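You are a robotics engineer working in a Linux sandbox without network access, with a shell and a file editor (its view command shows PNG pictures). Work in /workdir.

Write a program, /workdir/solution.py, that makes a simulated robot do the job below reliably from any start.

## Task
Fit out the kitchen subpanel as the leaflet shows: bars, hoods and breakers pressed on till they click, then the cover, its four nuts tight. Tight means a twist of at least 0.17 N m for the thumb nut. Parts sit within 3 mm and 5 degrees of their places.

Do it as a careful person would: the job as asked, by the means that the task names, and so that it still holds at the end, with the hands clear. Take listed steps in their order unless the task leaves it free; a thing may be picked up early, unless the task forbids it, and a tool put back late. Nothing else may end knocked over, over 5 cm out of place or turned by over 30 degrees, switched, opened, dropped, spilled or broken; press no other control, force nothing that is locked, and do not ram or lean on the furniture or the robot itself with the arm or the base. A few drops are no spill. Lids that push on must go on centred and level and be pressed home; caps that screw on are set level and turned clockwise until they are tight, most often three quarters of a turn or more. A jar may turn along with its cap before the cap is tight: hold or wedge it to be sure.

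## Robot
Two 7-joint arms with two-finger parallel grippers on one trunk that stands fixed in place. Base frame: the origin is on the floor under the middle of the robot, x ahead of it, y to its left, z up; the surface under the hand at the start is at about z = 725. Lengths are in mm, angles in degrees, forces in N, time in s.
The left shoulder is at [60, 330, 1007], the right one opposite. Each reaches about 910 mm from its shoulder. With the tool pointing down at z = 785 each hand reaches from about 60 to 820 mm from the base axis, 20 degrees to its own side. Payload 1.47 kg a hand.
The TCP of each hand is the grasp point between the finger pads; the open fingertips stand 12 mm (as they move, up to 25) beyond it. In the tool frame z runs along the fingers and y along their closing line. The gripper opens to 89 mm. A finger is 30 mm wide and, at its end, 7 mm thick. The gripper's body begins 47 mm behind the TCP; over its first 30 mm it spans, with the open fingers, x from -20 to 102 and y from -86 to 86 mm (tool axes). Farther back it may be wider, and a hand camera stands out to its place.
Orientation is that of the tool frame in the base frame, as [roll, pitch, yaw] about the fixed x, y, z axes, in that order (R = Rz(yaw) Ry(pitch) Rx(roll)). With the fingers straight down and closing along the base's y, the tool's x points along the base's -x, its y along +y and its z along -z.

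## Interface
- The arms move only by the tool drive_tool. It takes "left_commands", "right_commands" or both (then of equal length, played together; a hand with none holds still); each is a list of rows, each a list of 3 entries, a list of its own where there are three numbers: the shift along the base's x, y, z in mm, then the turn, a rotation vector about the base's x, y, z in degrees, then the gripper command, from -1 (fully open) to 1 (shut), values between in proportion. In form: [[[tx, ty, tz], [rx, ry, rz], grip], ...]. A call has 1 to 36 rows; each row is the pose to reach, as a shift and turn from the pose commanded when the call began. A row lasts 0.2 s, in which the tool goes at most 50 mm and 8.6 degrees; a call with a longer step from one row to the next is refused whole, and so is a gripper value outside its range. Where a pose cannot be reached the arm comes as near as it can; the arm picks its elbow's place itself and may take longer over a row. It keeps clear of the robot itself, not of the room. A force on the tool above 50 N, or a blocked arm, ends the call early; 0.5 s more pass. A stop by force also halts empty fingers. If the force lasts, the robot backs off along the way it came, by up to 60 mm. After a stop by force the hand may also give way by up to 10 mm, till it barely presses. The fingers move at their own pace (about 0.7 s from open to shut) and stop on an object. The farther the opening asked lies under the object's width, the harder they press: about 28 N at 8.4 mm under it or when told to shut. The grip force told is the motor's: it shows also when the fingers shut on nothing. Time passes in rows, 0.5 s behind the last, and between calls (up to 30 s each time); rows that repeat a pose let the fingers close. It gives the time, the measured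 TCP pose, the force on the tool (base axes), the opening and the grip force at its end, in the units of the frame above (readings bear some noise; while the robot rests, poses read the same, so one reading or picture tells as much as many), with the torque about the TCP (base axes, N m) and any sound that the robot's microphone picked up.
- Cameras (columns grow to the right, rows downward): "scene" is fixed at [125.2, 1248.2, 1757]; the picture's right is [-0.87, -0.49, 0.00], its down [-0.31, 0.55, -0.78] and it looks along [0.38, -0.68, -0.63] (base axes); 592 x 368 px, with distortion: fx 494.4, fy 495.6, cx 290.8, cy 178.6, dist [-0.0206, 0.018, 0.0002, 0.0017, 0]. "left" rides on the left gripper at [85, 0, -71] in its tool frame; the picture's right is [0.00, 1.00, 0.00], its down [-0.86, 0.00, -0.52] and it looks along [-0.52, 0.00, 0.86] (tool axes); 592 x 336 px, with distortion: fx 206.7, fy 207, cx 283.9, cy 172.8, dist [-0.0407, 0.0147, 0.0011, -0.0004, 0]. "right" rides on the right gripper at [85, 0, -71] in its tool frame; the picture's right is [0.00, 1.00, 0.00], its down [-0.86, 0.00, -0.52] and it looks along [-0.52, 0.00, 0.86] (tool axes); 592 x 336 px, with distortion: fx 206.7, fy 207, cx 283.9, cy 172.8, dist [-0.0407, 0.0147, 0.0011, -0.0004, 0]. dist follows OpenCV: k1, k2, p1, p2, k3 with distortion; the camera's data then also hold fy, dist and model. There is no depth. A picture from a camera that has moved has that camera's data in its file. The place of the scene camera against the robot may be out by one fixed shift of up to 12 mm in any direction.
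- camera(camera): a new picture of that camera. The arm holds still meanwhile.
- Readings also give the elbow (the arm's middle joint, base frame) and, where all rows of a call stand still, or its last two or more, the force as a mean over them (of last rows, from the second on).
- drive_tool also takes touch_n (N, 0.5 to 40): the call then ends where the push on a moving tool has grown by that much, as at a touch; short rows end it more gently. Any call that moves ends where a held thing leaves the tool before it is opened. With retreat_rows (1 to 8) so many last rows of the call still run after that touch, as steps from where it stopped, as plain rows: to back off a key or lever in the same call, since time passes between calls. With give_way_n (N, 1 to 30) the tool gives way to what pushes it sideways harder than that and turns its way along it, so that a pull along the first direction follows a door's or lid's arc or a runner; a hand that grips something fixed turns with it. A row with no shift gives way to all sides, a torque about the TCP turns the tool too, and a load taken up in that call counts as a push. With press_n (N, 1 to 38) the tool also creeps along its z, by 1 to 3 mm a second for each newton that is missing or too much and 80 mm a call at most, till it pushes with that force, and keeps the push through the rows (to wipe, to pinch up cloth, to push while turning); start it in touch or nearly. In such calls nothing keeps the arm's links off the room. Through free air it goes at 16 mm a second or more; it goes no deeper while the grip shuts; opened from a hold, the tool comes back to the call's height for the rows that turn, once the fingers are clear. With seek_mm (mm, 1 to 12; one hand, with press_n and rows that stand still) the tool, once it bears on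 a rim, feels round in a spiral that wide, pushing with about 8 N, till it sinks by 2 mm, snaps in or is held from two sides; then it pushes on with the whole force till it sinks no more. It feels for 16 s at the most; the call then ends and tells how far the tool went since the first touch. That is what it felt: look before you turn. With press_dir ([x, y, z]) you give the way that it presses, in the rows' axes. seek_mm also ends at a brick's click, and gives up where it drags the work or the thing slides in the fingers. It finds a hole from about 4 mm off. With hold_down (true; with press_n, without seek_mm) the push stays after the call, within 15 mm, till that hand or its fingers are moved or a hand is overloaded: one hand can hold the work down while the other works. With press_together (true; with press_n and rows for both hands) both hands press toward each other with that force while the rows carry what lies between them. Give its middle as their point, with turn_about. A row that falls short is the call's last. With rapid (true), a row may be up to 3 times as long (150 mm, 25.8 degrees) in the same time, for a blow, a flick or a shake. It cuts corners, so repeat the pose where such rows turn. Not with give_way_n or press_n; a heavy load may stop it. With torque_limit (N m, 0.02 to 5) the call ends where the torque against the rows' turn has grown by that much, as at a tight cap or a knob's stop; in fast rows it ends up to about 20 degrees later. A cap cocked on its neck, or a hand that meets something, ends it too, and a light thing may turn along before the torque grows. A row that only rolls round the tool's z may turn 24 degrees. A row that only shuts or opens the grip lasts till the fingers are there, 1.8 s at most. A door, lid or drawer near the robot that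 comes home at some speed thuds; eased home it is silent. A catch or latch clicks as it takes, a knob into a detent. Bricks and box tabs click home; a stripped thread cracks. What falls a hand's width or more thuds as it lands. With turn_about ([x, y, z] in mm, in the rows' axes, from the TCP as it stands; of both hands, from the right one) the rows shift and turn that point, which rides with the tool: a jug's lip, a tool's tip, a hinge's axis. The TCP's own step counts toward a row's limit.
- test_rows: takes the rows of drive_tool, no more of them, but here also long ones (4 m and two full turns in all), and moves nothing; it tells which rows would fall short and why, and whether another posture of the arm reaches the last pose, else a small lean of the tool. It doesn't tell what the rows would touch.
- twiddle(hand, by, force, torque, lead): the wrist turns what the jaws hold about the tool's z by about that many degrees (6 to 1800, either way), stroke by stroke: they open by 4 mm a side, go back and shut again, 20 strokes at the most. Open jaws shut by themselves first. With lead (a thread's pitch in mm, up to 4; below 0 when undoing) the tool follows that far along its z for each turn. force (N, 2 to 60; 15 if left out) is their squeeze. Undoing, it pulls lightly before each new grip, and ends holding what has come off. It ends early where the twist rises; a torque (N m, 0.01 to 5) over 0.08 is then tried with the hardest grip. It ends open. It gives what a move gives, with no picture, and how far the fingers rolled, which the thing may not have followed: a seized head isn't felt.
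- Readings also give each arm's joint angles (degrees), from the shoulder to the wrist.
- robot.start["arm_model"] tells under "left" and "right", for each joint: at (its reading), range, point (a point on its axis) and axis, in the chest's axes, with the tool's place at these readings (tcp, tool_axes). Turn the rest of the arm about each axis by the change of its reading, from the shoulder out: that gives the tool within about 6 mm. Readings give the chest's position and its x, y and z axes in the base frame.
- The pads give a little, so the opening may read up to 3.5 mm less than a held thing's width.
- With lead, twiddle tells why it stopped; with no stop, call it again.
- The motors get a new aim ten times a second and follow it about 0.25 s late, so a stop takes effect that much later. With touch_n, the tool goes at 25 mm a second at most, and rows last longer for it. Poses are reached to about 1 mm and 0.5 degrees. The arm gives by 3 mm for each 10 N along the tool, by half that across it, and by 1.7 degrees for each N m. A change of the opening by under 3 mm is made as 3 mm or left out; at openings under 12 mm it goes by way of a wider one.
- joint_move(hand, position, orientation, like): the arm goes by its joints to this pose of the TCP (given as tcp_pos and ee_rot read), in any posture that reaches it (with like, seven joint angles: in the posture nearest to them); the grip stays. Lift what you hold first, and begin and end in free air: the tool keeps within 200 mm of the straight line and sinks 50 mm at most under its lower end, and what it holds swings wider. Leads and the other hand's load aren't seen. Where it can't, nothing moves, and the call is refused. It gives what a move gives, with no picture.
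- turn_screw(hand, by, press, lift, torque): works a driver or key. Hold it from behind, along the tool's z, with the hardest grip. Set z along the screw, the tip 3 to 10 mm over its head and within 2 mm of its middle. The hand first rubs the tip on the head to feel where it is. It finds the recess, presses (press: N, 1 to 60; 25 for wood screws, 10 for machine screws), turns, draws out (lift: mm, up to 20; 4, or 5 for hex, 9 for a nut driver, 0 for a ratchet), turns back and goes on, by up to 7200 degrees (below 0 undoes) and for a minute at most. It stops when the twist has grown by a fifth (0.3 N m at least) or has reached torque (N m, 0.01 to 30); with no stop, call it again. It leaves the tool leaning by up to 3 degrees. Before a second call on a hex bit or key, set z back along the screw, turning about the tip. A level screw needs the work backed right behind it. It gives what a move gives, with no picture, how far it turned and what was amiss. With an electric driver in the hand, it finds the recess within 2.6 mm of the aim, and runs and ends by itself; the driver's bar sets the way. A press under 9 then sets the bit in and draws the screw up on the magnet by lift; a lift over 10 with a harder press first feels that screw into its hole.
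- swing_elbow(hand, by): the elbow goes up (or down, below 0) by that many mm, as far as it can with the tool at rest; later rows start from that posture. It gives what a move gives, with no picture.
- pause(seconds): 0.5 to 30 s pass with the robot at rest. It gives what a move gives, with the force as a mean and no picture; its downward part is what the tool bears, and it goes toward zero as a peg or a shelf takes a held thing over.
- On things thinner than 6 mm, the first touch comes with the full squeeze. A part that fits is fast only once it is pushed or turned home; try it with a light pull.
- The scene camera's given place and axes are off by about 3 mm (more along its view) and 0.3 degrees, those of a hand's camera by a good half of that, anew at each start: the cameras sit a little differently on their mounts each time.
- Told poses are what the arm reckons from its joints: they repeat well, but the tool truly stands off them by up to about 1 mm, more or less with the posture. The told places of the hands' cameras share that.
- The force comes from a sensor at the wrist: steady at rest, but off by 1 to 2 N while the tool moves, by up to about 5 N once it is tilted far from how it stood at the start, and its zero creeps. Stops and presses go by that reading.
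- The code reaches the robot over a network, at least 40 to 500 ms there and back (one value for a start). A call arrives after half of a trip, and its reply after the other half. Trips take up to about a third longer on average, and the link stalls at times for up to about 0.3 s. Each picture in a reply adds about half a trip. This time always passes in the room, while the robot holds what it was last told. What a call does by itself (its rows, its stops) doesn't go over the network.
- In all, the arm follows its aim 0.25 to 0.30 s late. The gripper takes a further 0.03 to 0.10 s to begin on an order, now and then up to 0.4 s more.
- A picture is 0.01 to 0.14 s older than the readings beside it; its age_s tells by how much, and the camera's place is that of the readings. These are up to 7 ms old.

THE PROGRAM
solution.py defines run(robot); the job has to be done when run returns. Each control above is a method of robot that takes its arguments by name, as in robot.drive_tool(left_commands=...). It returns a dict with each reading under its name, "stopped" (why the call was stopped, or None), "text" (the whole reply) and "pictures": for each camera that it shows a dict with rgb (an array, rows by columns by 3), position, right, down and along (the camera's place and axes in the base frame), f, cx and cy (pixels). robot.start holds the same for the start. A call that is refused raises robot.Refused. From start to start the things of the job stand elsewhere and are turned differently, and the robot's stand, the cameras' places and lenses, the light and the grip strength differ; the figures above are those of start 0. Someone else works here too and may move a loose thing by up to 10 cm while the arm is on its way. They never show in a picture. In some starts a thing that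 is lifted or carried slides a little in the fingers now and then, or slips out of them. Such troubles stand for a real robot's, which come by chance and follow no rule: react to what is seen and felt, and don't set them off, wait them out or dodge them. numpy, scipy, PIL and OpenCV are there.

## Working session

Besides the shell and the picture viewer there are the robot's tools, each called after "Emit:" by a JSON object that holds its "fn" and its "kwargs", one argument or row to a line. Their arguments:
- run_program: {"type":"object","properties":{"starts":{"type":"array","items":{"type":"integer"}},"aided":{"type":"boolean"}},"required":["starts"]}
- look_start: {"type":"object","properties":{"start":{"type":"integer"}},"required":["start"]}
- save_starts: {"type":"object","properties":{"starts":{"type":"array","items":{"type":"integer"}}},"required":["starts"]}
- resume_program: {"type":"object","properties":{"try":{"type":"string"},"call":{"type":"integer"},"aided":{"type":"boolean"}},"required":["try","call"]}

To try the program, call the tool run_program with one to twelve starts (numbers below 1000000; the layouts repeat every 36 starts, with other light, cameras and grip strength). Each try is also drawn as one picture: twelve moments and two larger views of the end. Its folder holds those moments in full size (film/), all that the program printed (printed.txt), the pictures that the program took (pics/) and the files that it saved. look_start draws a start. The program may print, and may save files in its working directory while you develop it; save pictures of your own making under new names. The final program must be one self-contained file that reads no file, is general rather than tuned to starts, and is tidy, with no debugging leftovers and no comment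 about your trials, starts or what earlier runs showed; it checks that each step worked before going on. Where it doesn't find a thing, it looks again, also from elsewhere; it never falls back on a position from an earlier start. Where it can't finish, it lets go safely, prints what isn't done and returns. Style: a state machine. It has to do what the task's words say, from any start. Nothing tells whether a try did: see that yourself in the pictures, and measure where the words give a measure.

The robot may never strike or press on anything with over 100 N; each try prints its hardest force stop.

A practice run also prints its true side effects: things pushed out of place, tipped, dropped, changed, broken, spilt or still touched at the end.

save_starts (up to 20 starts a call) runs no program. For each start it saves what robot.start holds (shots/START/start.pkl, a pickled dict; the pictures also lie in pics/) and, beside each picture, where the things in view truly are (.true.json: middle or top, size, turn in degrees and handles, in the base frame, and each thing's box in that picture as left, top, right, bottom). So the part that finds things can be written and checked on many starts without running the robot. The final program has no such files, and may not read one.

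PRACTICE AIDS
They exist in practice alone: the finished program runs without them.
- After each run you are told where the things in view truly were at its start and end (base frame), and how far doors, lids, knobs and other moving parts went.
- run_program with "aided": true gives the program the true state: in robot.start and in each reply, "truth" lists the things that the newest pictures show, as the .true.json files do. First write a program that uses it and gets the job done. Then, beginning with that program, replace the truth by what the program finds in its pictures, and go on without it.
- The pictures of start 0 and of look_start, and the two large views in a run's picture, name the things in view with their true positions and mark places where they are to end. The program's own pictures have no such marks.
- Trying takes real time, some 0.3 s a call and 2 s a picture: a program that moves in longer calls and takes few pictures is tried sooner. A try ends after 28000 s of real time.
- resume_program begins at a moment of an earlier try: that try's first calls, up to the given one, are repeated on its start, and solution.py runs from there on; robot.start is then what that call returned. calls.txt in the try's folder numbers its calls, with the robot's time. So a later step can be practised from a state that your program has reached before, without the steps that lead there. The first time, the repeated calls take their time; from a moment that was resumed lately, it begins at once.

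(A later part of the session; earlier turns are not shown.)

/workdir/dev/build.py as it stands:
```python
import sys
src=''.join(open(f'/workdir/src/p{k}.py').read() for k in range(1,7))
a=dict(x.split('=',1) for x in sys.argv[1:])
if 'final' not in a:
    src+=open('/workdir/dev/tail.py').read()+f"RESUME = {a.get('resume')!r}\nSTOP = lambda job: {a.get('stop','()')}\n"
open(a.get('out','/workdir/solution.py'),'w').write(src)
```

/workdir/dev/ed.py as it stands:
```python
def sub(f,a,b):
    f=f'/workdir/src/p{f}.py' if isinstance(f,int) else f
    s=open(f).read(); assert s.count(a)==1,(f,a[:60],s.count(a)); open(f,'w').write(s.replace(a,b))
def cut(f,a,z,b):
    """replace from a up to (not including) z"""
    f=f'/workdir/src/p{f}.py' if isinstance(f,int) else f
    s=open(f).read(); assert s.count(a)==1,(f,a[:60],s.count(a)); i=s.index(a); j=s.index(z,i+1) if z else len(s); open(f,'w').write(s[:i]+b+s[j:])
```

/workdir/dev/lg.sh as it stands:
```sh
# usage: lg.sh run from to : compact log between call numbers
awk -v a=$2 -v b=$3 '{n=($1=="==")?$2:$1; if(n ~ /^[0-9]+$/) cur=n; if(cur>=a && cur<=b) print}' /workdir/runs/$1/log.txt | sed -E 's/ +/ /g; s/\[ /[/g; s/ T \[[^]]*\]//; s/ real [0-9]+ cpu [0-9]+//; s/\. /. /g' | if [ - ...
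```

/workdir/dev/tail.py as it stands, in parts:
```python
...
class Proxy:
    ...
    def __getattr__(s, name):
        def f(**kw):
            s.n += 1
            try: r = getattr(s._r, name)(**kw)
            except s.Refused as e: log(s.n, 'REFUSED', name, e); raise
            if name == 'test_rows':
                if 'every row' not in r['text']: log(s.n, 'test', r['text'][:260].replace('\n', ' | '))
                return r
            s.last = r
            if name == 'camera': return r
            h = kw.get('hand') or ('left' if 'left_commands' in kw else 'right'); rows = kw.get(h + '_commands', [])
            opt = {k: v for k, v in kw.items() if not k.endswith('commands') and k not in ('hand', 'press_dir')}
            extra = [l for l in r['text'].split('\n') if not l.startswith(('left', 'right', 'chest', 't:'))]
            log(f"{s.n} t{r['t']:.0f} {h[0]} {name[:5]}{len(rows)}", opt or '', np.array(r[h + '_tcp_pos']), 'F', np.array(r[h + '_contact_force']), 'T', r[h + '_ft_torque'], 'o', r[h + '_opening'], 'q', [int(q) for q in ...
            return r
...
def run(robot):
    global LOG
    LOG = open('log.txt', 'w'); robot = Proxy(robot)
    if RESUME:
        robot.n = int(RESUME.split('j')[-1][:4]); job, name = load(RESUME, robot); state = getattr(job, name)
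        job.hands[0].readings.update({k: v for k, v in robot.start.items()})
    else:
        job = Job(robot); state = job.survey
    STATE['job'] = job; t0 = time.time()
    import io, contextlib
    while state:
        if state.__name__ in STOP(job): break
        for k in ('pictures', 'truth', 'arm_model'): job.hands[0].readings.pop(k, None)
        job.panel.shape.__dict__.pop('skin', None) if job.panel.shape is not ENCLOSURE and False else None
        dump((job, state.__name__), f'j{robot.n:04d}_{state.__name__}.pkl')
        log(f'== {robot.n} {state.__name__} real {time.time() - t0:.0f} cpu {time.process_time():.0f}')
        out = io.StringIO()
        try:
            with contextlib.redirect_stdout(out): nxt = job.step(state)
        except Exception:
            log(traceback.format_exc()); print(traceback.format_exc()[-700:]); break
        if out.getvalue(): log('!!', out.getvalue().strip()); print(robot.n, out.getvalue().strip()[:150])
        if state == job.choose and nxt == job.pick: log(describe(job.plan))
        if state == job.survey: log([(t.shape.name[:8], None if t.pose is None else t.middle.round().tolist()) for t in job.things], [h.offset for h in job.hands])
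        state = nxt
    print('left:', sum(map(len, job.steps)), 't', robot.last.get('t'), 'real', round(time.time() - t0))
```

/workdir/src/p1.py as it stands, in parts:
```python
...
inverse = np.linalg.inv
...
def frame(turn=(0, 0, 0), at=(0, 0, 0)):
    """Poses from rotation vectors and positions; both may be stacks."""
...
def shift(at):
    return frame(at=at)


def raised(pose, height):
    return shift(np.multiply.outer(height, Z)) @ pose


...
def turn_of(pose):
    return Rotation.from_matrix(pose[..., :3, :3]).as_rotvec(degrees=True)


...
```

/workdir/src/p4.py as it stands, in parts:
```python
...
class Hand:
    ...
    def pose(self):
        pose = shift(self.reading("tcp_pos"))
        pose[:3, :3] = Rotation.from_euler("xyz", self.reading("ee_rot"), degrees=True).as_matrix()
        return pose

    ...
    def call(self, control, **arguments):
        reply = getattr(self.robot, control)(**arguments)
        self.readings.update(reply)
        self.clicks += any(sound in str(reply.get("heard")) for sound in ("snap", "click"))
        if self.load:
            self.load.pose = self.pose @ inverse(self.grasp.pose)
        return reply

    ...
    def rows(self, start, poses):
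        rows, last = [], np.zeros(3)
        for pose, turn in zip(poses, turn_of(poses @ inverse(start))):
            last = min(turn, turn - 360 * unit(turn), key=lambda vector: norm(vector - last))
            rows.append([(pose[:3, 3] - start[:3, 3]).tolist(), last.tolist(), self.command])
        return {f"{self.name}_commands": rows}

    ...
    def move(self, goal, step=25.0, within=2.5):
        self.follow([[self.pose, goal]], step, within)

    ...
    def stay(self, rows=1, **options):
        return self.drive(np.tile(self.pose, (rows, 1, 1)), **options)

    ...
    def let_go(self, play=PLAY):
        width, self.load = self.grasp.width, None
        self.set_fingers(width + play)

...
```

```bash
cd /workdir; sed -i 's/cut -c1-${5:-260}/sed -E "s\/stopped in row ([0-9]+) .(left|right) hand.: the force on the tool changed.*\/TOUCH\\1\/; s\/the (left|right) tool went since the first touch\/went\/; s\/.press_n.: \/P\/; s\/.touch_n.: \/T\/; s\/, .give_way_n.: \/ G\/; s\/, .seek_mm.: \/ S\/; s\/stopped in row [0-9]+ .(left|right) hand.\/STOP\/" | cut -c1-${5:-240}/' dev/lg.sh; bash dev/lg.sh 013_start0 133 210; echo; bash dev/lg.sh 013_start7 23 146 | grep -v 'drive[12] '
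```

```text
133 t246 l drive4 [669.4 307.8 846.2] F [-0.1 0. -0.1] o 35.6 
== 133 choose
PLAN hood left cost 5.7 w23 at [576. -45.1 752.8] tilt 0 up [-0. 0. 1.] -> (-116, -59, 35.5) [624. 303.9 787.1] tilt 0 up [0. 0. 1.]
== 134 pick
135 t249 l drive13 [576.5 -45.1 848.8] F [0.1 0.1 0. ] o 35.6 
 align a0136_hood met 0.83 moved [0.1 -0.6 -0.1] [-0. -0. 1.4] err [0.7 0.1 0.2] yaw 133.37
137 t250 l drive2 [576. -46.3 849. ] F [-0.3 -0.1 0.1] o 35.6 
138 t255 l drive22 {T4.0} [575.9 -45.5 752.6] F [-0.2 0. 0.1] o 35.6 
139 t256 l drive1 [575.8 -45.5 752.5] F [-0.4 -0.1 0.2] o 22.7 
== 139 insert
140 t262 l drive25 [623.7 303.8 853.3] F [0. -0.2 0. ] o 22.7 
 align a0141_hood met 0.57 moved [0.1 -0. -0.2] [-0. 2.5 0. ] err [0.5 1.2 0.2] yaw -95.13
 align a0141_enclosure met 0.60 moved [-0.9 0.9 1.1] [-0. -0. -0.2] err [-1.3 1.8 -6.6] yaw -95.51
142 t264 l drive2 [623.1 305.9 853. ] F [-0.3 0.3 -0.2] o 22.7 
143 t267 l drive10 {T4.0} [624.1 304.9 810.4] F [0.1 -0.3 0.2] o 22.7 
 align a0144_hood met 0.64 moved [-0.1 0. 0.6] [0. -0.2 0. ] err [-0.1 1.3 -0.6] yaw -95.55
 align a0144_enclosure met 0.52 moved [-0.1 0.1 -0.2] [-0. -0. -0.1] err [-1.4 1.9 -6.8] yaw -95.63
145 t268 l drive2 [623.7 305.7 810.4] F [-0.2 -0.3 -0.1] o 22.7 
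146 t269 l drive1 [623.6 305.8 810.5] F [0.3 -0.1 -0.1] o 22.7 
147 t270 l drive1 [623.6 305.7 810.4] F [0.1 -0.2 0. ] o 22.7 
148 t271 l drive1 [622.9 305.2 810.2] F [-0.2 -0.2 -0.2] o 22.7 
149 t273 l drive6 {T4.0} [623.9 305.3 790.4] F [0.4 -0.4 1.1] o 22.7 TOUCH6
== 149 press
150 t274 l drive6 {P22 G2} [624.3 305.3 789.7] F [-2.2 0.3 20.8] o 22.7 
151 t276 l drive6 {P36 G2} [624. 305. 788.3] F [-0.8 0.4 33.5] o 22.7 heard: snap
152 t277 l drive2 [623.9 305.1 788.3] F [9.1 -2.3 14.8] o 22.7 
153 t278 l drive2 [624. 305.1 788.3] F [9.8 -2.6 8. ] o 22.7 
154 t279 l drive2 [624. 305.1 788.3] F [7.8 -2.2 6.2] o 22.7 
155 t280 l drive2 [624.1 305.1 788.3] F [4.9 -1.4 5.8] o 22.7 
156 t281 l drive2 [624.1 305.1 788.3] F [7.2 -1.9 1.9] o 22.7 
157 t282 l drive2 [624.2 305.1 788.3] F [3.8 -1. 3.4] o 22.7 
== 157 leave
158 t284 l drive1 [624.1 305.2 788.3] F [-0.2 -0.3 -0.1] o 35.3 
159 t285 l drive4 [621.7 306.5 847.1] F [-0.1 -0.3 0. ] o 35.3 
== 159 choose
PLAN double breaker right cost 7.3 w76 at [449.8 -78.5 759.3] tilt 15 up [1. -0. 0.] -> HO [509.8 92.4 843.4] g2 [-5. 0. 71.4] (-52.3, -35, 16) [642.3 251.4 812. ] tilt 0 up [0. 0. 1.]
== 161 pick
162 t290 l drive15 [399.3 579.7 939.8] F [0.3 -0.3 -0.1] o 35.3 
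163 t293 r drive12 [449.9 -78.1 852.2] F [0.1 -0.1 0.1] o 88.5 
 align a0164_double met 0.71 moved [-1.4 -0.2 -0.9] [0. -0. -0.5] err [-1.3 0. -1. ] yaw -179.70
165 t294 r drive2 [449.1 -79.5 852.4] F [0. -0.1 0. ] o 88.5 
166 t295 r drive1 [448.4 -78.2 852.5] F [0.1 -0.1 -0.1] o 88.5 
167 t300 r drive21 {T4.0} [447.8 -78.2 757.7] F [0. -0.1 0. ] o 88.5 
168 t301 r drive1 [447.7 -79.1 758. ] F [-0.6 -0.5 0. ] o 76.4 
== 168 hand_over
169 t306 r drive22 [512. 94.8 861.7] F [0.1 -0.2 -2.3] o 76.4 
 align a0170_double met 0.72 moved [0.2 -0.1 -1.1] [-0.2 0.4 -0.1] err [-0.3 1.1 0. ] yaw -120.20
171 t309 l drive12 [572.4 200.6 1002. ] F [-0.7 -1.6 -0.4] o 56.3 
172 t311 l drive4 [551.7 165.7 945.9] F [-0.6 -1.4 -0.3] o 56.3 
 align a0173_double met 0.86 moved [-0.5 0. 0.2] [-0.1 -1. 0.1] err [-0.4 0.9 -0.5] yaw -120.29
174 t312 l drive2 [547.2 157.6 933.2] F [-0.8 -1.7 -0.4] o 56.3 
175 t315 l drive11 {T4.0} [533.2 133.8 896.7] F [-0.4 -1.3 -0.4] o 56.3 
176 t317 l drive1 [533.6 134.1 897.1] F [2. -1.3 -0.1] o 44.0 
177 t318 r drive1 [511.9 94.8 862.2] F [0.2 -0.2 0.2] o 87.6 
178 t320 r drive6 [478.3 35.8 948.1] F [0.1 0. 0.1] o 87.6 
== 178 insert
179 t323 r drive15 [400. -500.2 940.2] F [-0.1 0.2 0.2] o 87.6 
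180 t325 l drive8 [642.8 251.2 898.1] F [0. 0. -2.5] o 44.0 
 align a0181_double met 0.45 moved [0.5 -0.7 -2.2] [-0.4 -0.3 0. ] err [-0.4 2.5 1.4] yaw -95.43
 align a0181_enclosure met 0.59 moved [0.5 0.2 -0. ] [0. -0. 0.3] err [-0.9 2.1 -6.8] yaw -95.30
182 t327 l drive2 [642.4 251.4 897.3] F [0.2 0. -2.4] o 44.0 
183 t331 l drive15 {T4.0} [644.2 250. 831.8] F [0.3 -0.2 -2.4] o 44.0 
 align a0184_double met 0.66 moved [-1.5 -0.6 2.1] [-0. 0.5 -0.1] err [-0.8 0.4 -1.1] yaw -95.41
 align a0184_enclosure met 0.54 moved [-0. -0.6 -0.4] [0. -0. -0.2] err [-1. 1.5 -7.2] yaw -95.46
185 t332 l drive2 [644.2 252.3 831.6] F [0.1 0.3 -2.6] o 44.0 
186 t333 l drive1 [644.5 251.7 831.8] F [0. 0. -2.6] o 44.0 
187 t335 l drive6 {T4.0} [644.2 251.6 818. ] F [0. -0.2 -2.5] o 44.0 TOUCH6
188 t352 l drive6 {P10 S4} [643.5 249.9 812.3] F [5.3 2.2 3.2] o 44.5 went: [-0.4, -1.9, -5.0]
189 t353 l drive2 [643.6 250. 812.3] F [4.3 1.7 2. ] o 44.5 
190 t354 l drive2 [643.7 250. 812.3] F [4.4 1.1 -1. ] o 44.5 
191 t355 l drive2 [643.7 250. 812.3] F [4.3 1.1 -1. ] o 44.5 
192 t356 l drive2 [643.8 250.2 812.3] F [2.5 0. -0.5] o 44.5 
== 192 press
193 t358 l drive6 {P22 G2} [644.3 250.4 811.8] F [1.6 0.2 16.5] o 44.8 
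194 t360 l drive6 {P36 G2} [643.7 250.4 810.8] F [0. 0.2 29.4] o 45.1 heard: snap
195 t361 l drive2 [643.7 250.4 810.8] F [9.3 -3.4 14.3] o 45.1 
196 t362 l drive2 [642.1 250.8 810.9] F [6.7 -2.2 8.9] o 45.1 
197 t363 l drive2 [642.1 250.8 810.9] F [6.6 -2. 6.5] o 45.1 
198 t364 l drive2 [641.5 250.7 811.1] F [4.1 -1.1 5.2] o 45.1 
199 t365 l drive2 [640.6 250.9 811.3] F [5.3 -2.5 1.9] o 45.1 heard: pop
200 t366 l drive2 [640.5 250.9 811.3] F [2.6 -1.3 2.3] o 45.1 
== 200 leave
201 t368 l drive1 [640.2 251.1 811.3] F [0.2 -0.1 0.2] o 56.3 heard: snap
202 t369 l drive3 [638.5 252.3 845.6] F [-0.3 -0.1 0. ] o 56.3 

== 23 choose
PLAN neutral bar right cost 10.8 w22 at [463.1 131.8 752.6] tilt 0 up [0. 1. 0.] -> HO [520. 102.2 862.2] g2 [12. 0. 32.] (-55, 53, 34) [707.9 396.7 789.6] tilt 0 up [0. -0. 1.]
== 25 pick
26 t52 l drive6 [399.9 579.5 939.9] F [0.2 -0.1 0.1] o 88.8 
27 t56 r drive18 [463.7 132.1 837.3] F [0. 0.1 -0.2] o 34.1 
 align a0028_neutral met 0.80 moved [-1.6 -1.2 0.2] [0. 0. 0.] err [-2.3 0.7 0.9] yaw -91.21
30 t62 r drive19 {T4.0} [461.3 130.6 753. ] F [0. 0.3 0.1] o 34.1 
== 31 hand_over
32 t68 r drive20 [561.8 97.8 883.2] F [0. 0.3 -0.6] o 22.1 
 align a0033_neutral met 0.63 moved [3. -1. -3.8] [-0.1 3.3 0.7] err [3.9 -2.9 3.3] yaw 177.84
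34 t71 l drive11 [511.3 215.8 979.1] F [0.4 0.6 0.4] o 30.0 
35 t73 l drive4 [510.9 166.6 929.6] F [0.7 0.3 0.3] o 30.0 
 align a0036_neutral met 0.48 moved [-3. -1.7 3.2] [-0.1 0.5 -0. ] err [0.9 0.5 3.2] yaw 177.49
38 t77 l drive11 {T4.0} [507.3 126.7 886.3] F [0.4 0.5 0.6] o 30.0 
41 t81 r drive6 [562.3 19.5 960.4] F [0.1 0.2 -0.1] o 34.3 
== 41 insert
42 t85 r drive15 [399.3 -499.7 939.8] F [0.1 0.3 0. ] o 34.3 
43 t89 l drive15 [708.2 397.7 857.6] F [-0.1 0. 0.3] o 18.0 
 align a0044_neutral met 0.84 moved [0.1 -0.1 1.4] [-0. -0.5 -0.2] err [-0.4 -0.3 1.2] yaw 96.32
 align a0044_enclosure met 0.70 moved [-0.1 -1.1 -0. ] [0. -0. -0.1] err [-1. -0.5 -7.9] yaw -84.20
46 t93 l drive12 {T4.0} [708.4 395.5 807. ] F [-0.2 -0.4 -0.1] o 18.0 
 align a0047_neutral met 0.88 moved [-0.3 -0.3 -0.3] [-0. -0. -0.] err [-0.1 -0.4 1.1] yaw 95.83
 align a0047_enclosure met 0.66 moved [-0.2 -0.3 0.5] [-0. 0. -0.1] err [-1.2 -0.8 -7.4] yaw -84.27
52 t99 l drive5 {T4.0} [708. 395.1 794.5] F [0.3 -0.1 0.6] o 18.0 TOUCH5
== 52 press
53 t101 l drive6 {P22 G2} [707.9 395.2 792.9] F [-4.9 1.1 20.3] o 18.0 heard: snap
== 59 leave
61 t110 l drive4 [705.9 394.9 850.6] F [-0.2 0.2 0.2] o 29.5 
== 61 choose
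PLAN ground bar left cost 8.4 w22 at [437.7 343.9 755.1] tilt 0 up [-0. 1. 0.] -> None [469.4 87.6 755. ] tilt 0 up [0. 1. 0.]
== 62 pick
63 t117 l drive25 [437.4 344.4 849.2] F [0. 0.3 0.3] o 33.6 
 align a0064_ground met 0.75 moved [-2.1 2. 0.4] [-0. -0. -0.2] err [-2.4 2.9 0.6] yaw 93.73
66 t124 l drive21 {T4.0} [435.3 345.7 755.7] F [0.2 -0.1 0.1] o 33.6 
== 67 put_down
68 t130 l drive23 [469.8 88.2 855.1] F [0.3 0. -0.4] o 22.1 
 align a0069_ground met 0.65 moved [-2.8 0. 0.8] [-0. 1.2 -0.2] err [-0.8 0.2 -0.6] yaw -29.90
71 t137 l drive24 {T4.0} [472.4 86.2 755.9] F [-0.3 0.2 1. ] o 22.1 TOUCH24
73 t140 l drive5 [471.9 86. 849.5] F [-0.2 0.1 -0.2] o 34.1 
== 73 choose
74 test right hand would fall short: row 7, 8, 9, 10 (row 7: the arm would meet the other arm; short by 28.0 mm and 6.0 degrees; another posture of the arm reaches the last pose)
76 test right hand would fall short: row 7, 8, 9, 10 (row 7: the arm would meet the other arm; short by 28.0 mm and 6.0 degrees; another posture of the arm reaches the last pose)
78 test right hand would fall short: row 7, 8, 9, 10, 11, 12, 13, 14, 15, 16 (row 7: the arm would meet the other arm; short by 28.0 mm and 2.0 degrees; no clear posture reaches the last pose from here; it does with the tool turned by [-1.0
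80 test right hand would fall short: row 7, 8, 9, 10, 11, 12, 13, 14, 15, 16 (row 7: the arm would meet the other arm; short by 28.0 mm and 2.0 degrees; no clear posture reaches the last pose from here; it does with the tool turned by [-1.0
82 test right hand would fall short: row 7, 8, 9 (row 7: the arm would meet the other arm; short by 8.0 mm and 2.0 degrees; another posture of the arm reaches the last pose)
84 test right hand would fall short: row 7, 8, 9 (row 7: the arm would meet the other arm; short by 8.0 mm and 2.0 degrees; another posture of the arm reaches the last pose)
86 test right hand would fall short: row 7, 8, 9, 10 (row 7: the arm would meet the other arm; short by 28.0 mm and 6.0 degrees; another posture of the arm reaches the last pose)
88 test right hand would fall short: row 7, 8, 9, 10 (row 7: the arm would meet the other arm; short by 28.0 mm and 6.0 degrees; another posture of the arm reaches the last pose)
90 test right hand would fall short: row 7, 8, 9, 10, 11, 12, 13, 14, 15, 16 (row 7: the arm would meet the other arm; short by 28.0 mm and 2.0 degrees; no clear posture reaches the last pose from here; it does with the tool turned by [-1.0
92 test right hand would fall short: row 7, 8, 9, 10, 11, 12, 13, 14, 15, 16 (row 7: the arm would meet the other arm; short by 28.0 mm and 2.0 degrees; no clear posture reaches the last pose from here; it does with the tool turned by [-1.0
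PLAN ground bar left cost 36.1 w22 at [469.5 87.3 755. ] tilt 0 up [0. 1. 0.] -> None [469.4 87.6 755. ] tilt 0 up [0. 1. 0.]
== 94 pick
95 t145 l drive4 [469.6 87.1 849.6] F [-0.2 0.1 0.2] o 34.1 
 align a0096_ground met 0.84 moved [0.3 0.4 0.2] [-0. -0. -0.5] err [-0.2 -0.3 0.2] yaw -30.47
98 t152 l drive21 {T4.0} [470.2 88.2 755.1] F [-0.5 0.2 -0.1] o 34.1 
== 99 put_down
100 t155 l drive7 [469.6 88.4 855.1] F [-0.2 0.1 -0.4] o 22.1 
 align a0101_ground met 0.69 moved [-0.1 -0.3 0.1] [-0.1 1.4 0. ] err [-0.6 0.1 0.1] yaw -29.98
103 t162 l drive24 {T4.0} [470.8 86.3 755.5] F [-0.6 0.3 0.6] o 22.1 TOUCH24
105 t164 l drive5 [470.4 86.9 849.5] F [-0.1 0.2 -0.2] o 34.1 
== 105 choose
106 test right hand would fall short: row 7, 8, 9, 10 (row 7: the arm would meet the other arm; short by 27.0 mm and 5.0 degrees; another posture of the arm reaches the last pose)
108 test right hand would fall short: row 7, 8, 9, 10 (row 7: the arm would meet the other arm; short by 27.0 mm and 5.0 degrees; another posture of the arm reaches the last pose)
110 test right hand would fall short: row 7, 8, 9, 10, 11, 12, 13, 14, 15, 16 (row 7: the arm would meet the other arm; short by 27.0 mm and 2.0 degrees; no clear posture reaches the last pose from here; it does with the tool turned by [-1.
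112 test right hand would fall short: row 7, 8, 9, 10, 11, 12, 13, 14, 15, 16 (row 7: the arm would meet the other arm; short by 27.0 mm and 2.0 degrees; no clear posture reaches the last pose from here; it does with the tool turned by [-1.
114 test right hand would fall short: row 7, 8, 9 (row 7: the arm would meet the other arm; short by 5.0 mm and 1.0 degrees; another posture of the arm reaches the last pose)
116 test right hand would fall short: row 7, 8, 9 (row 7: the arm would meet the other arm; short by 5.0 mm and 1.0 degrees; another posture of the arm reaches the last pose)
118 test right hand would fall short: row 7, 8, 9, 10 (row 7: the arm would meet the other arm; short by 27.0 mm and 5.0 degrees; another posture of the arm reaches the last pose)
120 test right hand would fall short: row 7, 8, 9, 10 (row 7: the arm would meet the other arm; short by 27.0 mm and 5.0 degrees; another posture of the arm reaches the last pose)
122 test right hand would fall short: row 7, 8, 9, 10, 11, 12, 13, 14, 15, 16 (row 7: the arm would meet the other arm; short by 27.0 mm and 2.0 degrees; no clear posture reaches the last pose from here; it does with the tool turned by [-1.
124 test right hand would fall short: row 7, 8, 9, 10, 11, 12, 13, 14, 15, 16 (row 7: the arm would meet the other arm; short by 27.0 mm and 2.0 degrees; no clear posture reaches the last pose from here; it does with the tool turned by [-1.
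PLAN ground bar left cost 36.1 w22 at [470.3 86.2 755. ] tilt 0 up [0. 1. 0.] -> None [469.4 87.6 755. ] tilt 0 up [0. 1. 0.]
== 126 pick
127 t169 l drive4 [470.1 86.8 849.3] F [0. 0.5 0.3] o 34.1 
 align a0128_ground met 0.82 moved [0.4 0.9 0.4] [-0. -0. -0.6] err [0.6 0. 0.4] yaw -30.58
133 t178 l drive21 {T4.0} [471.1 86.8 754.6] F [0.2 -0.1 -0.2] o 34.1 
== 134 put_down
135 t182 l drive7 [470.1 87.4 854.9] F [-0.2 0.2 -0.3] o 22.1 
 align a0136_ground met 0.58 moved [2.6 0.6 -5.1] [0. 7.1 0.1] err [3. -1. 4.9] yaw -30.21
138 t188 l drive25 {T4.0} [469.3 87.6 759.2] F [-0.3 0.3 0.9] o 22.1 TOUCH24
!! Setback in put_down: something lies where the ground bar was to go
== 138 recover
139 t190 l drive5 [468.3 87.8 851.5] F [-0.6 0.1 -0.3] o 22.1 
== 140 put_down
141 t193 l drive8 [429. 187.6 852. ] F [-0.6 0.3 -0.7] o 22.1 
143 t199 l drive25 {T4.0} [429.6 187.7 759.1] F [-0.4 0.2 -0.1] o 22.1 TOUCH23
!! Setback in put_down: something lies where the ground bar was to go
== 143 recover
144 t201 l drive5 [428.9 187.9 851.8] F [-0.4 0.1 -0.8] o 22.1 
== 145 put_down
146 t204 l drive10 [429.1 347.8 852. ] F [-0.3 0. -0.3] o 22.1 
```

```bash
cd /workdir; PYTHONPATH=dev python3 - <<'E'
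from ed import *
sub('/workdir/dev/tail.py',"    import io, contextlib\n","    import io, contextlib\n    if 'experiment' in globals(): state = experiment(job, state)\n")
sub('/workdir/dev/build.py',"open(a.get('out'","if 'script' in a: src+=open(a['script']).read()\nopen(a.get('out'")
sub('/workdir/dev/tail.py',"if not k.endswith('commands') and k not in ('hand', 'press_dir')","if not k.endswith('commands') and k not in ('hand', 'press_dir', 'like', 'position', 'orientation')")
E
cat > dev/y1.py <<'E'
def experiment(job, state):
    h = job.hands[0]; r = h.robot
    h.stay(6, press_n=22, press_dir=[0, 0, -1], give_way_n=2); h.stay(6, press_n=36, press_dir=[0, 0, -1], give_way_n=2)
    h.stay(6, press_n=2, press_dir=[0, 0, -1], give_way_n=2); h.stay(6, press_n=1, press_dir=[0, 0, -1], give_way_n=1)
    h.let_go(); h.move(raised(h.pose, 70), within=10)
    def raw(rows, tag, **kw):
        h.call('drive_tool', left_commands=[[list(map(float, s)), list(map(float, t)), h.command] for s, t in rows], **kw)
        STATE['cmd'] = frame(rows[-1][1]) @ STATE['cmd'] @ shift((0, 0, 0)); STATE['at'] = STATE['at'] + rows[-1][0]
        print(tag, np.round(h.pose[:3, 3] - STATE['at'], 2).tolist(), np.round(turn_of(h.pose @ inverse(STATE['cmd'])), 2).tolist())
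    STATE['cmd'] = h.pose; STATE['at'] = h.pose[:3, 3]; o = np.zeros(3)
    for k in range(3): raw([(o, o)], 'still')
    for k in range(4): raw([(Z * (-1) ** k * 5, o)], 'z5')
    for k in range(4): raw([(Z * (-1) ** k * 5, o)] * 5, 'z5hold')
    for k in range(4): raw([(X * 0.1, o)], 'x.1')
    for k in range(4): raw([(X * 0.5, o)], 'x.5')
    for k in range(4): raw([(Z * (-1) ** k * j * 2, o) for j in range(1, 6)], 'touch', touch_n=4)
    for k in range(4): raw([(o, Z * 0.3)], 'rz.3')
    for k in range(3): raw([(o, o)] * 2, 'press', press_n=1, press_dir=[0, 0, 1])
E
ls runs/013_start0/j*; python3 dev/build.py resume=/workdir/runs/013_start0/j0149_press.pkl script=dev/y1.py
```

```text
runs/013_start0/j0000_survey.pkl
runs/013_start0/j0023_choose.pkl
runs/013_start0/j0025_pick.pkl
runs/013_start0/j0031_hand_over.pkl
runs/013_start0/j0041_insert.pkl
runs/013_start0/j0057_press.pkl
runs/013_start0/j0065_leave.pkl
runs/013_start0/j0067_choose.pkl
runs/013_start0/j0068_pick.pkl
runs/013_start0/j0073_insert.pkl
runs/013_start0/j0088_press.pkl
runs/013_start0/j0094_leave.pkl
runs/013_start0/j0096_choose.pkl
runs/013_start0/j0097_pick.pkl
runs/013_start0/j0104_insert.pkl
runs/013_start0/j0123_press.pkl
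runs/013_start0/j0131_leave.pkl
runs/013_start0/j0133_choose.pkl
runs/013_start0/j0134_pick.pkl
runs/013_start0/j0139_insert.pkl
runs/013_start0/j0149_press.pkl
runs/013_start0/j0157_leave.pkl
runs/013_start0/j0159_choose.pkl
runs/013_start0/j0161_pick.pkl
runs/013_start0/j0168_hand_over.pkl
runs/013_start0/j0178_insert.pkl
runs/013_start0/j0192_press.pkl
runs/013_start0/j0200_leave.pkl
```

Emit:
{"fn": "resume_program", "kwargs": {
  "try": "013_start0",
  "call": 149,
  "aided": true
}}

```text
start 0: the program ran to its end; ended at 314 s after 36 calls; force stops 0; side effects: none; picture: runs/014_start0/film.png
truly, at the start (base frame, mm): subpanel enclosure middle [675.0, 187.0, 764.0], turned -96.0 degrees; panel cover middle [687.0, 593.0, 739.0], turned 83.0 degrees; neutral bar middle [486.0, 90.0, 734.0], turned -106.0 degrees; ground bar middle [504.0, 284.0, 736.0], turned -89.0 degrees; lug hood middle [490.0, 489.0, 734.0], turned -96.0 degrees; lug hood middle [580.0, -51.0, 734.0], turned -47.0 degrees; double breaker middle [464.0, -88.0, 750.0], turned -1.0 degrees; ground fault breaker middle [599.0, -120.0, 737.0], turned -56.0 degrees; single breaker middle [583.0, -315.0, 737.0], turned -45.0 degrees; single breaker middle [506.0, -208.0, 737.0], turned 123.0 degrees; ground fault breaker middle [856.0, -110.0, 737.0], turned -131.0 degrees; single breaker middle [744.0, -118.0, 737.0], turned 51.0 degrees; single breaker middle [706.0, -306.0, 737.0], turned -112.0 degrees; thumb nut middle [471.0, 369.0, 733.0], turned 62.0 degrees; thumb nut middle [519.0, 203.0, 733.0], turned -52.0 degrees; thumb nut middle [451.0, 240.0, 733.0], turned 57.0 degrees
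truly, at the end (base frame, mm): subpanel enclosure middle [672.0, 190.0, 764.0], turned -95.0 degrees; panel cover middle [687.0, 593.0, 739.0], turned 83.0 degrees; neutral bar middle [729.0, 240.0, 770.0], turned -95.0 degrees; ground bar middle [719.0, 121.0, 770.0], turned -96.0 degrees; lug hood middle [671.0, 306.0, 771.0], turned -96.0 degrees; lug hood middle [623.0, 311.0, 771.0], turned 85.0 degrees; double breaker middle [464.0, -88.0, 750.0], turned -1.0 degrees; ground fault breaker middle [599.0, -120.0, 737.0], turned -56.0 degrees; single breaker middle [583.0, -315.0, 737.0], turned -45.0 degrees; single breaker middle [506.0, -208.0, 737.0], turned 123.0 degrees; single breaker middle [744.0, -118.0, 737.0], turned 51.0 degrees; single breaker middle [706.0, -306.0, 737.0], turned -112.0 degrees; thumb nut middle [471.0, 369.0, 733.0], turned 62.0 degrees; thumb nut middle [519.0, 203.0, 733.0], turned -52.0 degrees; thumb nut middle [451.0, 240.0, 733.0], turned 57.0 degrees; leaflet middle [955.0, 189.0, 858.0], turned -99.0 degrees
still [0.1, 0.0, -0.2] [0.0, 0.0, 0.0]
still [0.1, 0.0, -0.2] [0.0, 0.0, 0.0]
still [0.1, 0.0, -0.2] [0.0, 0.0, 0.0]
z5 [-0.3, -0.1, -0.1] [-0.01, -0.1, 0.0]
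z5 [0.0, -0.1, -0.3] [0.0, 0.0, 0.0]
z5 [-0.2, 0.0, -0.2] [-0.01, -0.1, 0.0]
z5 [-0.1, -0.2, -0.4] [0.0, 0.0, 0.0]
z5hold [-0.1, -0.1, -0.2] [0.0, 0.0, 0.0]
z5hold [0.3, 0.0, -0.7] [0.0, 0.0, 0.0]
z5hold [-0.1, -0.2, -0.2] [0.0, 0.0, 0.0]
z5hold [0.0, -0.2, -0.4] [0.0, 0.0, 0.0]
x.1 [-0.1, -0.2, -0.4] [0.0, 0.0, 0.0]
x.1 [-0.2, -0.2, -0.4] [0.0, 0.0, 0.0]
x.1 [-0.3, -0.2, -0.4] [0.0, 0.0, 0.0]
x.1 [-0.4, -0.2, -0.4] [0.0, 0.0, 0.0]
x.5 [0.3, -0.4, -0.4] [0.0, 0.0, 0.0]
x.5 [-0.0, -0.3, -0.3] [0.0, 0.0, 0.0]
x.5 [-0.5, -0.3, -0.3] [0.0, 0.0, 0.0]
x.5 [-0.2, -0.1, -0.3] [0.0, 0.0, 0.0]
touch [-0.5, -0.2, -0.3] [0.0, 0.0, 0.0]
touch [0.1, -0.1, -0.4] [0.0, 0.0, 0.0]
touch [0.2, -0.2, 0.0] [0.0, 0.0, 0.1]
touch [0.3, -0.3, -0.3] [0.0, 0.0, 0.0]
rz.3 [0.2, -0.3, -0.2] [0.0, 0.0, 0.2]
rz.3 [0.2, -0.3, -0.2] [0.0, 0.0, -0.1]
rz.3 [0.2, -0.3, -0.3] [0.0, 0.0, 0.1]
rz.3 [0.2, -0.3, -0.2] [0.0, 0.0, -0.2]
press [0.3, -0.2, 1.0] [0.0, 0.0, -0.2]
press [0.1, -0.2, 1.9] [0.0, 0.0, -0.2]
press [-0.1, -0.5, 2.7] [0.0, 0.0, -0.2]
left: 13 t 314.3 real 41
```

```bash
cd /workdir; bash dev/lg.sh 014_start0 149 156; grep -h -m2 "changed by as much" runs/013_start0/log.txt | cut -c150-700;  grep -h -m1 "it sank and" runs/013_start0/log.txt | cut -c150-700
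```

```text
150 t274 l drive6 {P22 G2} [624.2 305.3 789.6] F [-2.2 0.4 20.6] o 22.7 
151 t276 l drive6 {P36 G2} [624. 305. 788.5] F [-0.6 0.3 33.4] o 22.7 heard: snap
152 t278 l drive6 {P2 G2} [622.5 305.5 788.4] F [1.8 -1. 2.9] o 22.7 
153 t280 l drive6 {P1 G1} [622.5 305.5 788.5] F [1.2 -0.3 -0.2] o 22.7 
154 t281 l drive1 [622.3 305.4 788.3] F [0.5 -0.3 -0.1] o 35.3 
155 t283 l drive4 [622.2 305.7 858.5] F [0. 0. -0.2] o 35.3 
156 t283 l drive1 [622.3 305.7 858.3] F [-0.2 -0.2 -0.1] o 35.3 
5 (left hand): the force on the tool changed by as much as was asked; the commanded pose now lies on the row's line, as far along as the tool got
ow 3 (left hand): the force on the tool changed by as much as was asked; the commanded pose now lies on the row's line, as far along as the tool got
24] the left tool went since the first touch: [2.5, 1.4, -13.0] | stopped in row 6 (left hand): it sank and bears again, or is held from two sides; the commanded pose is now the measured one
```

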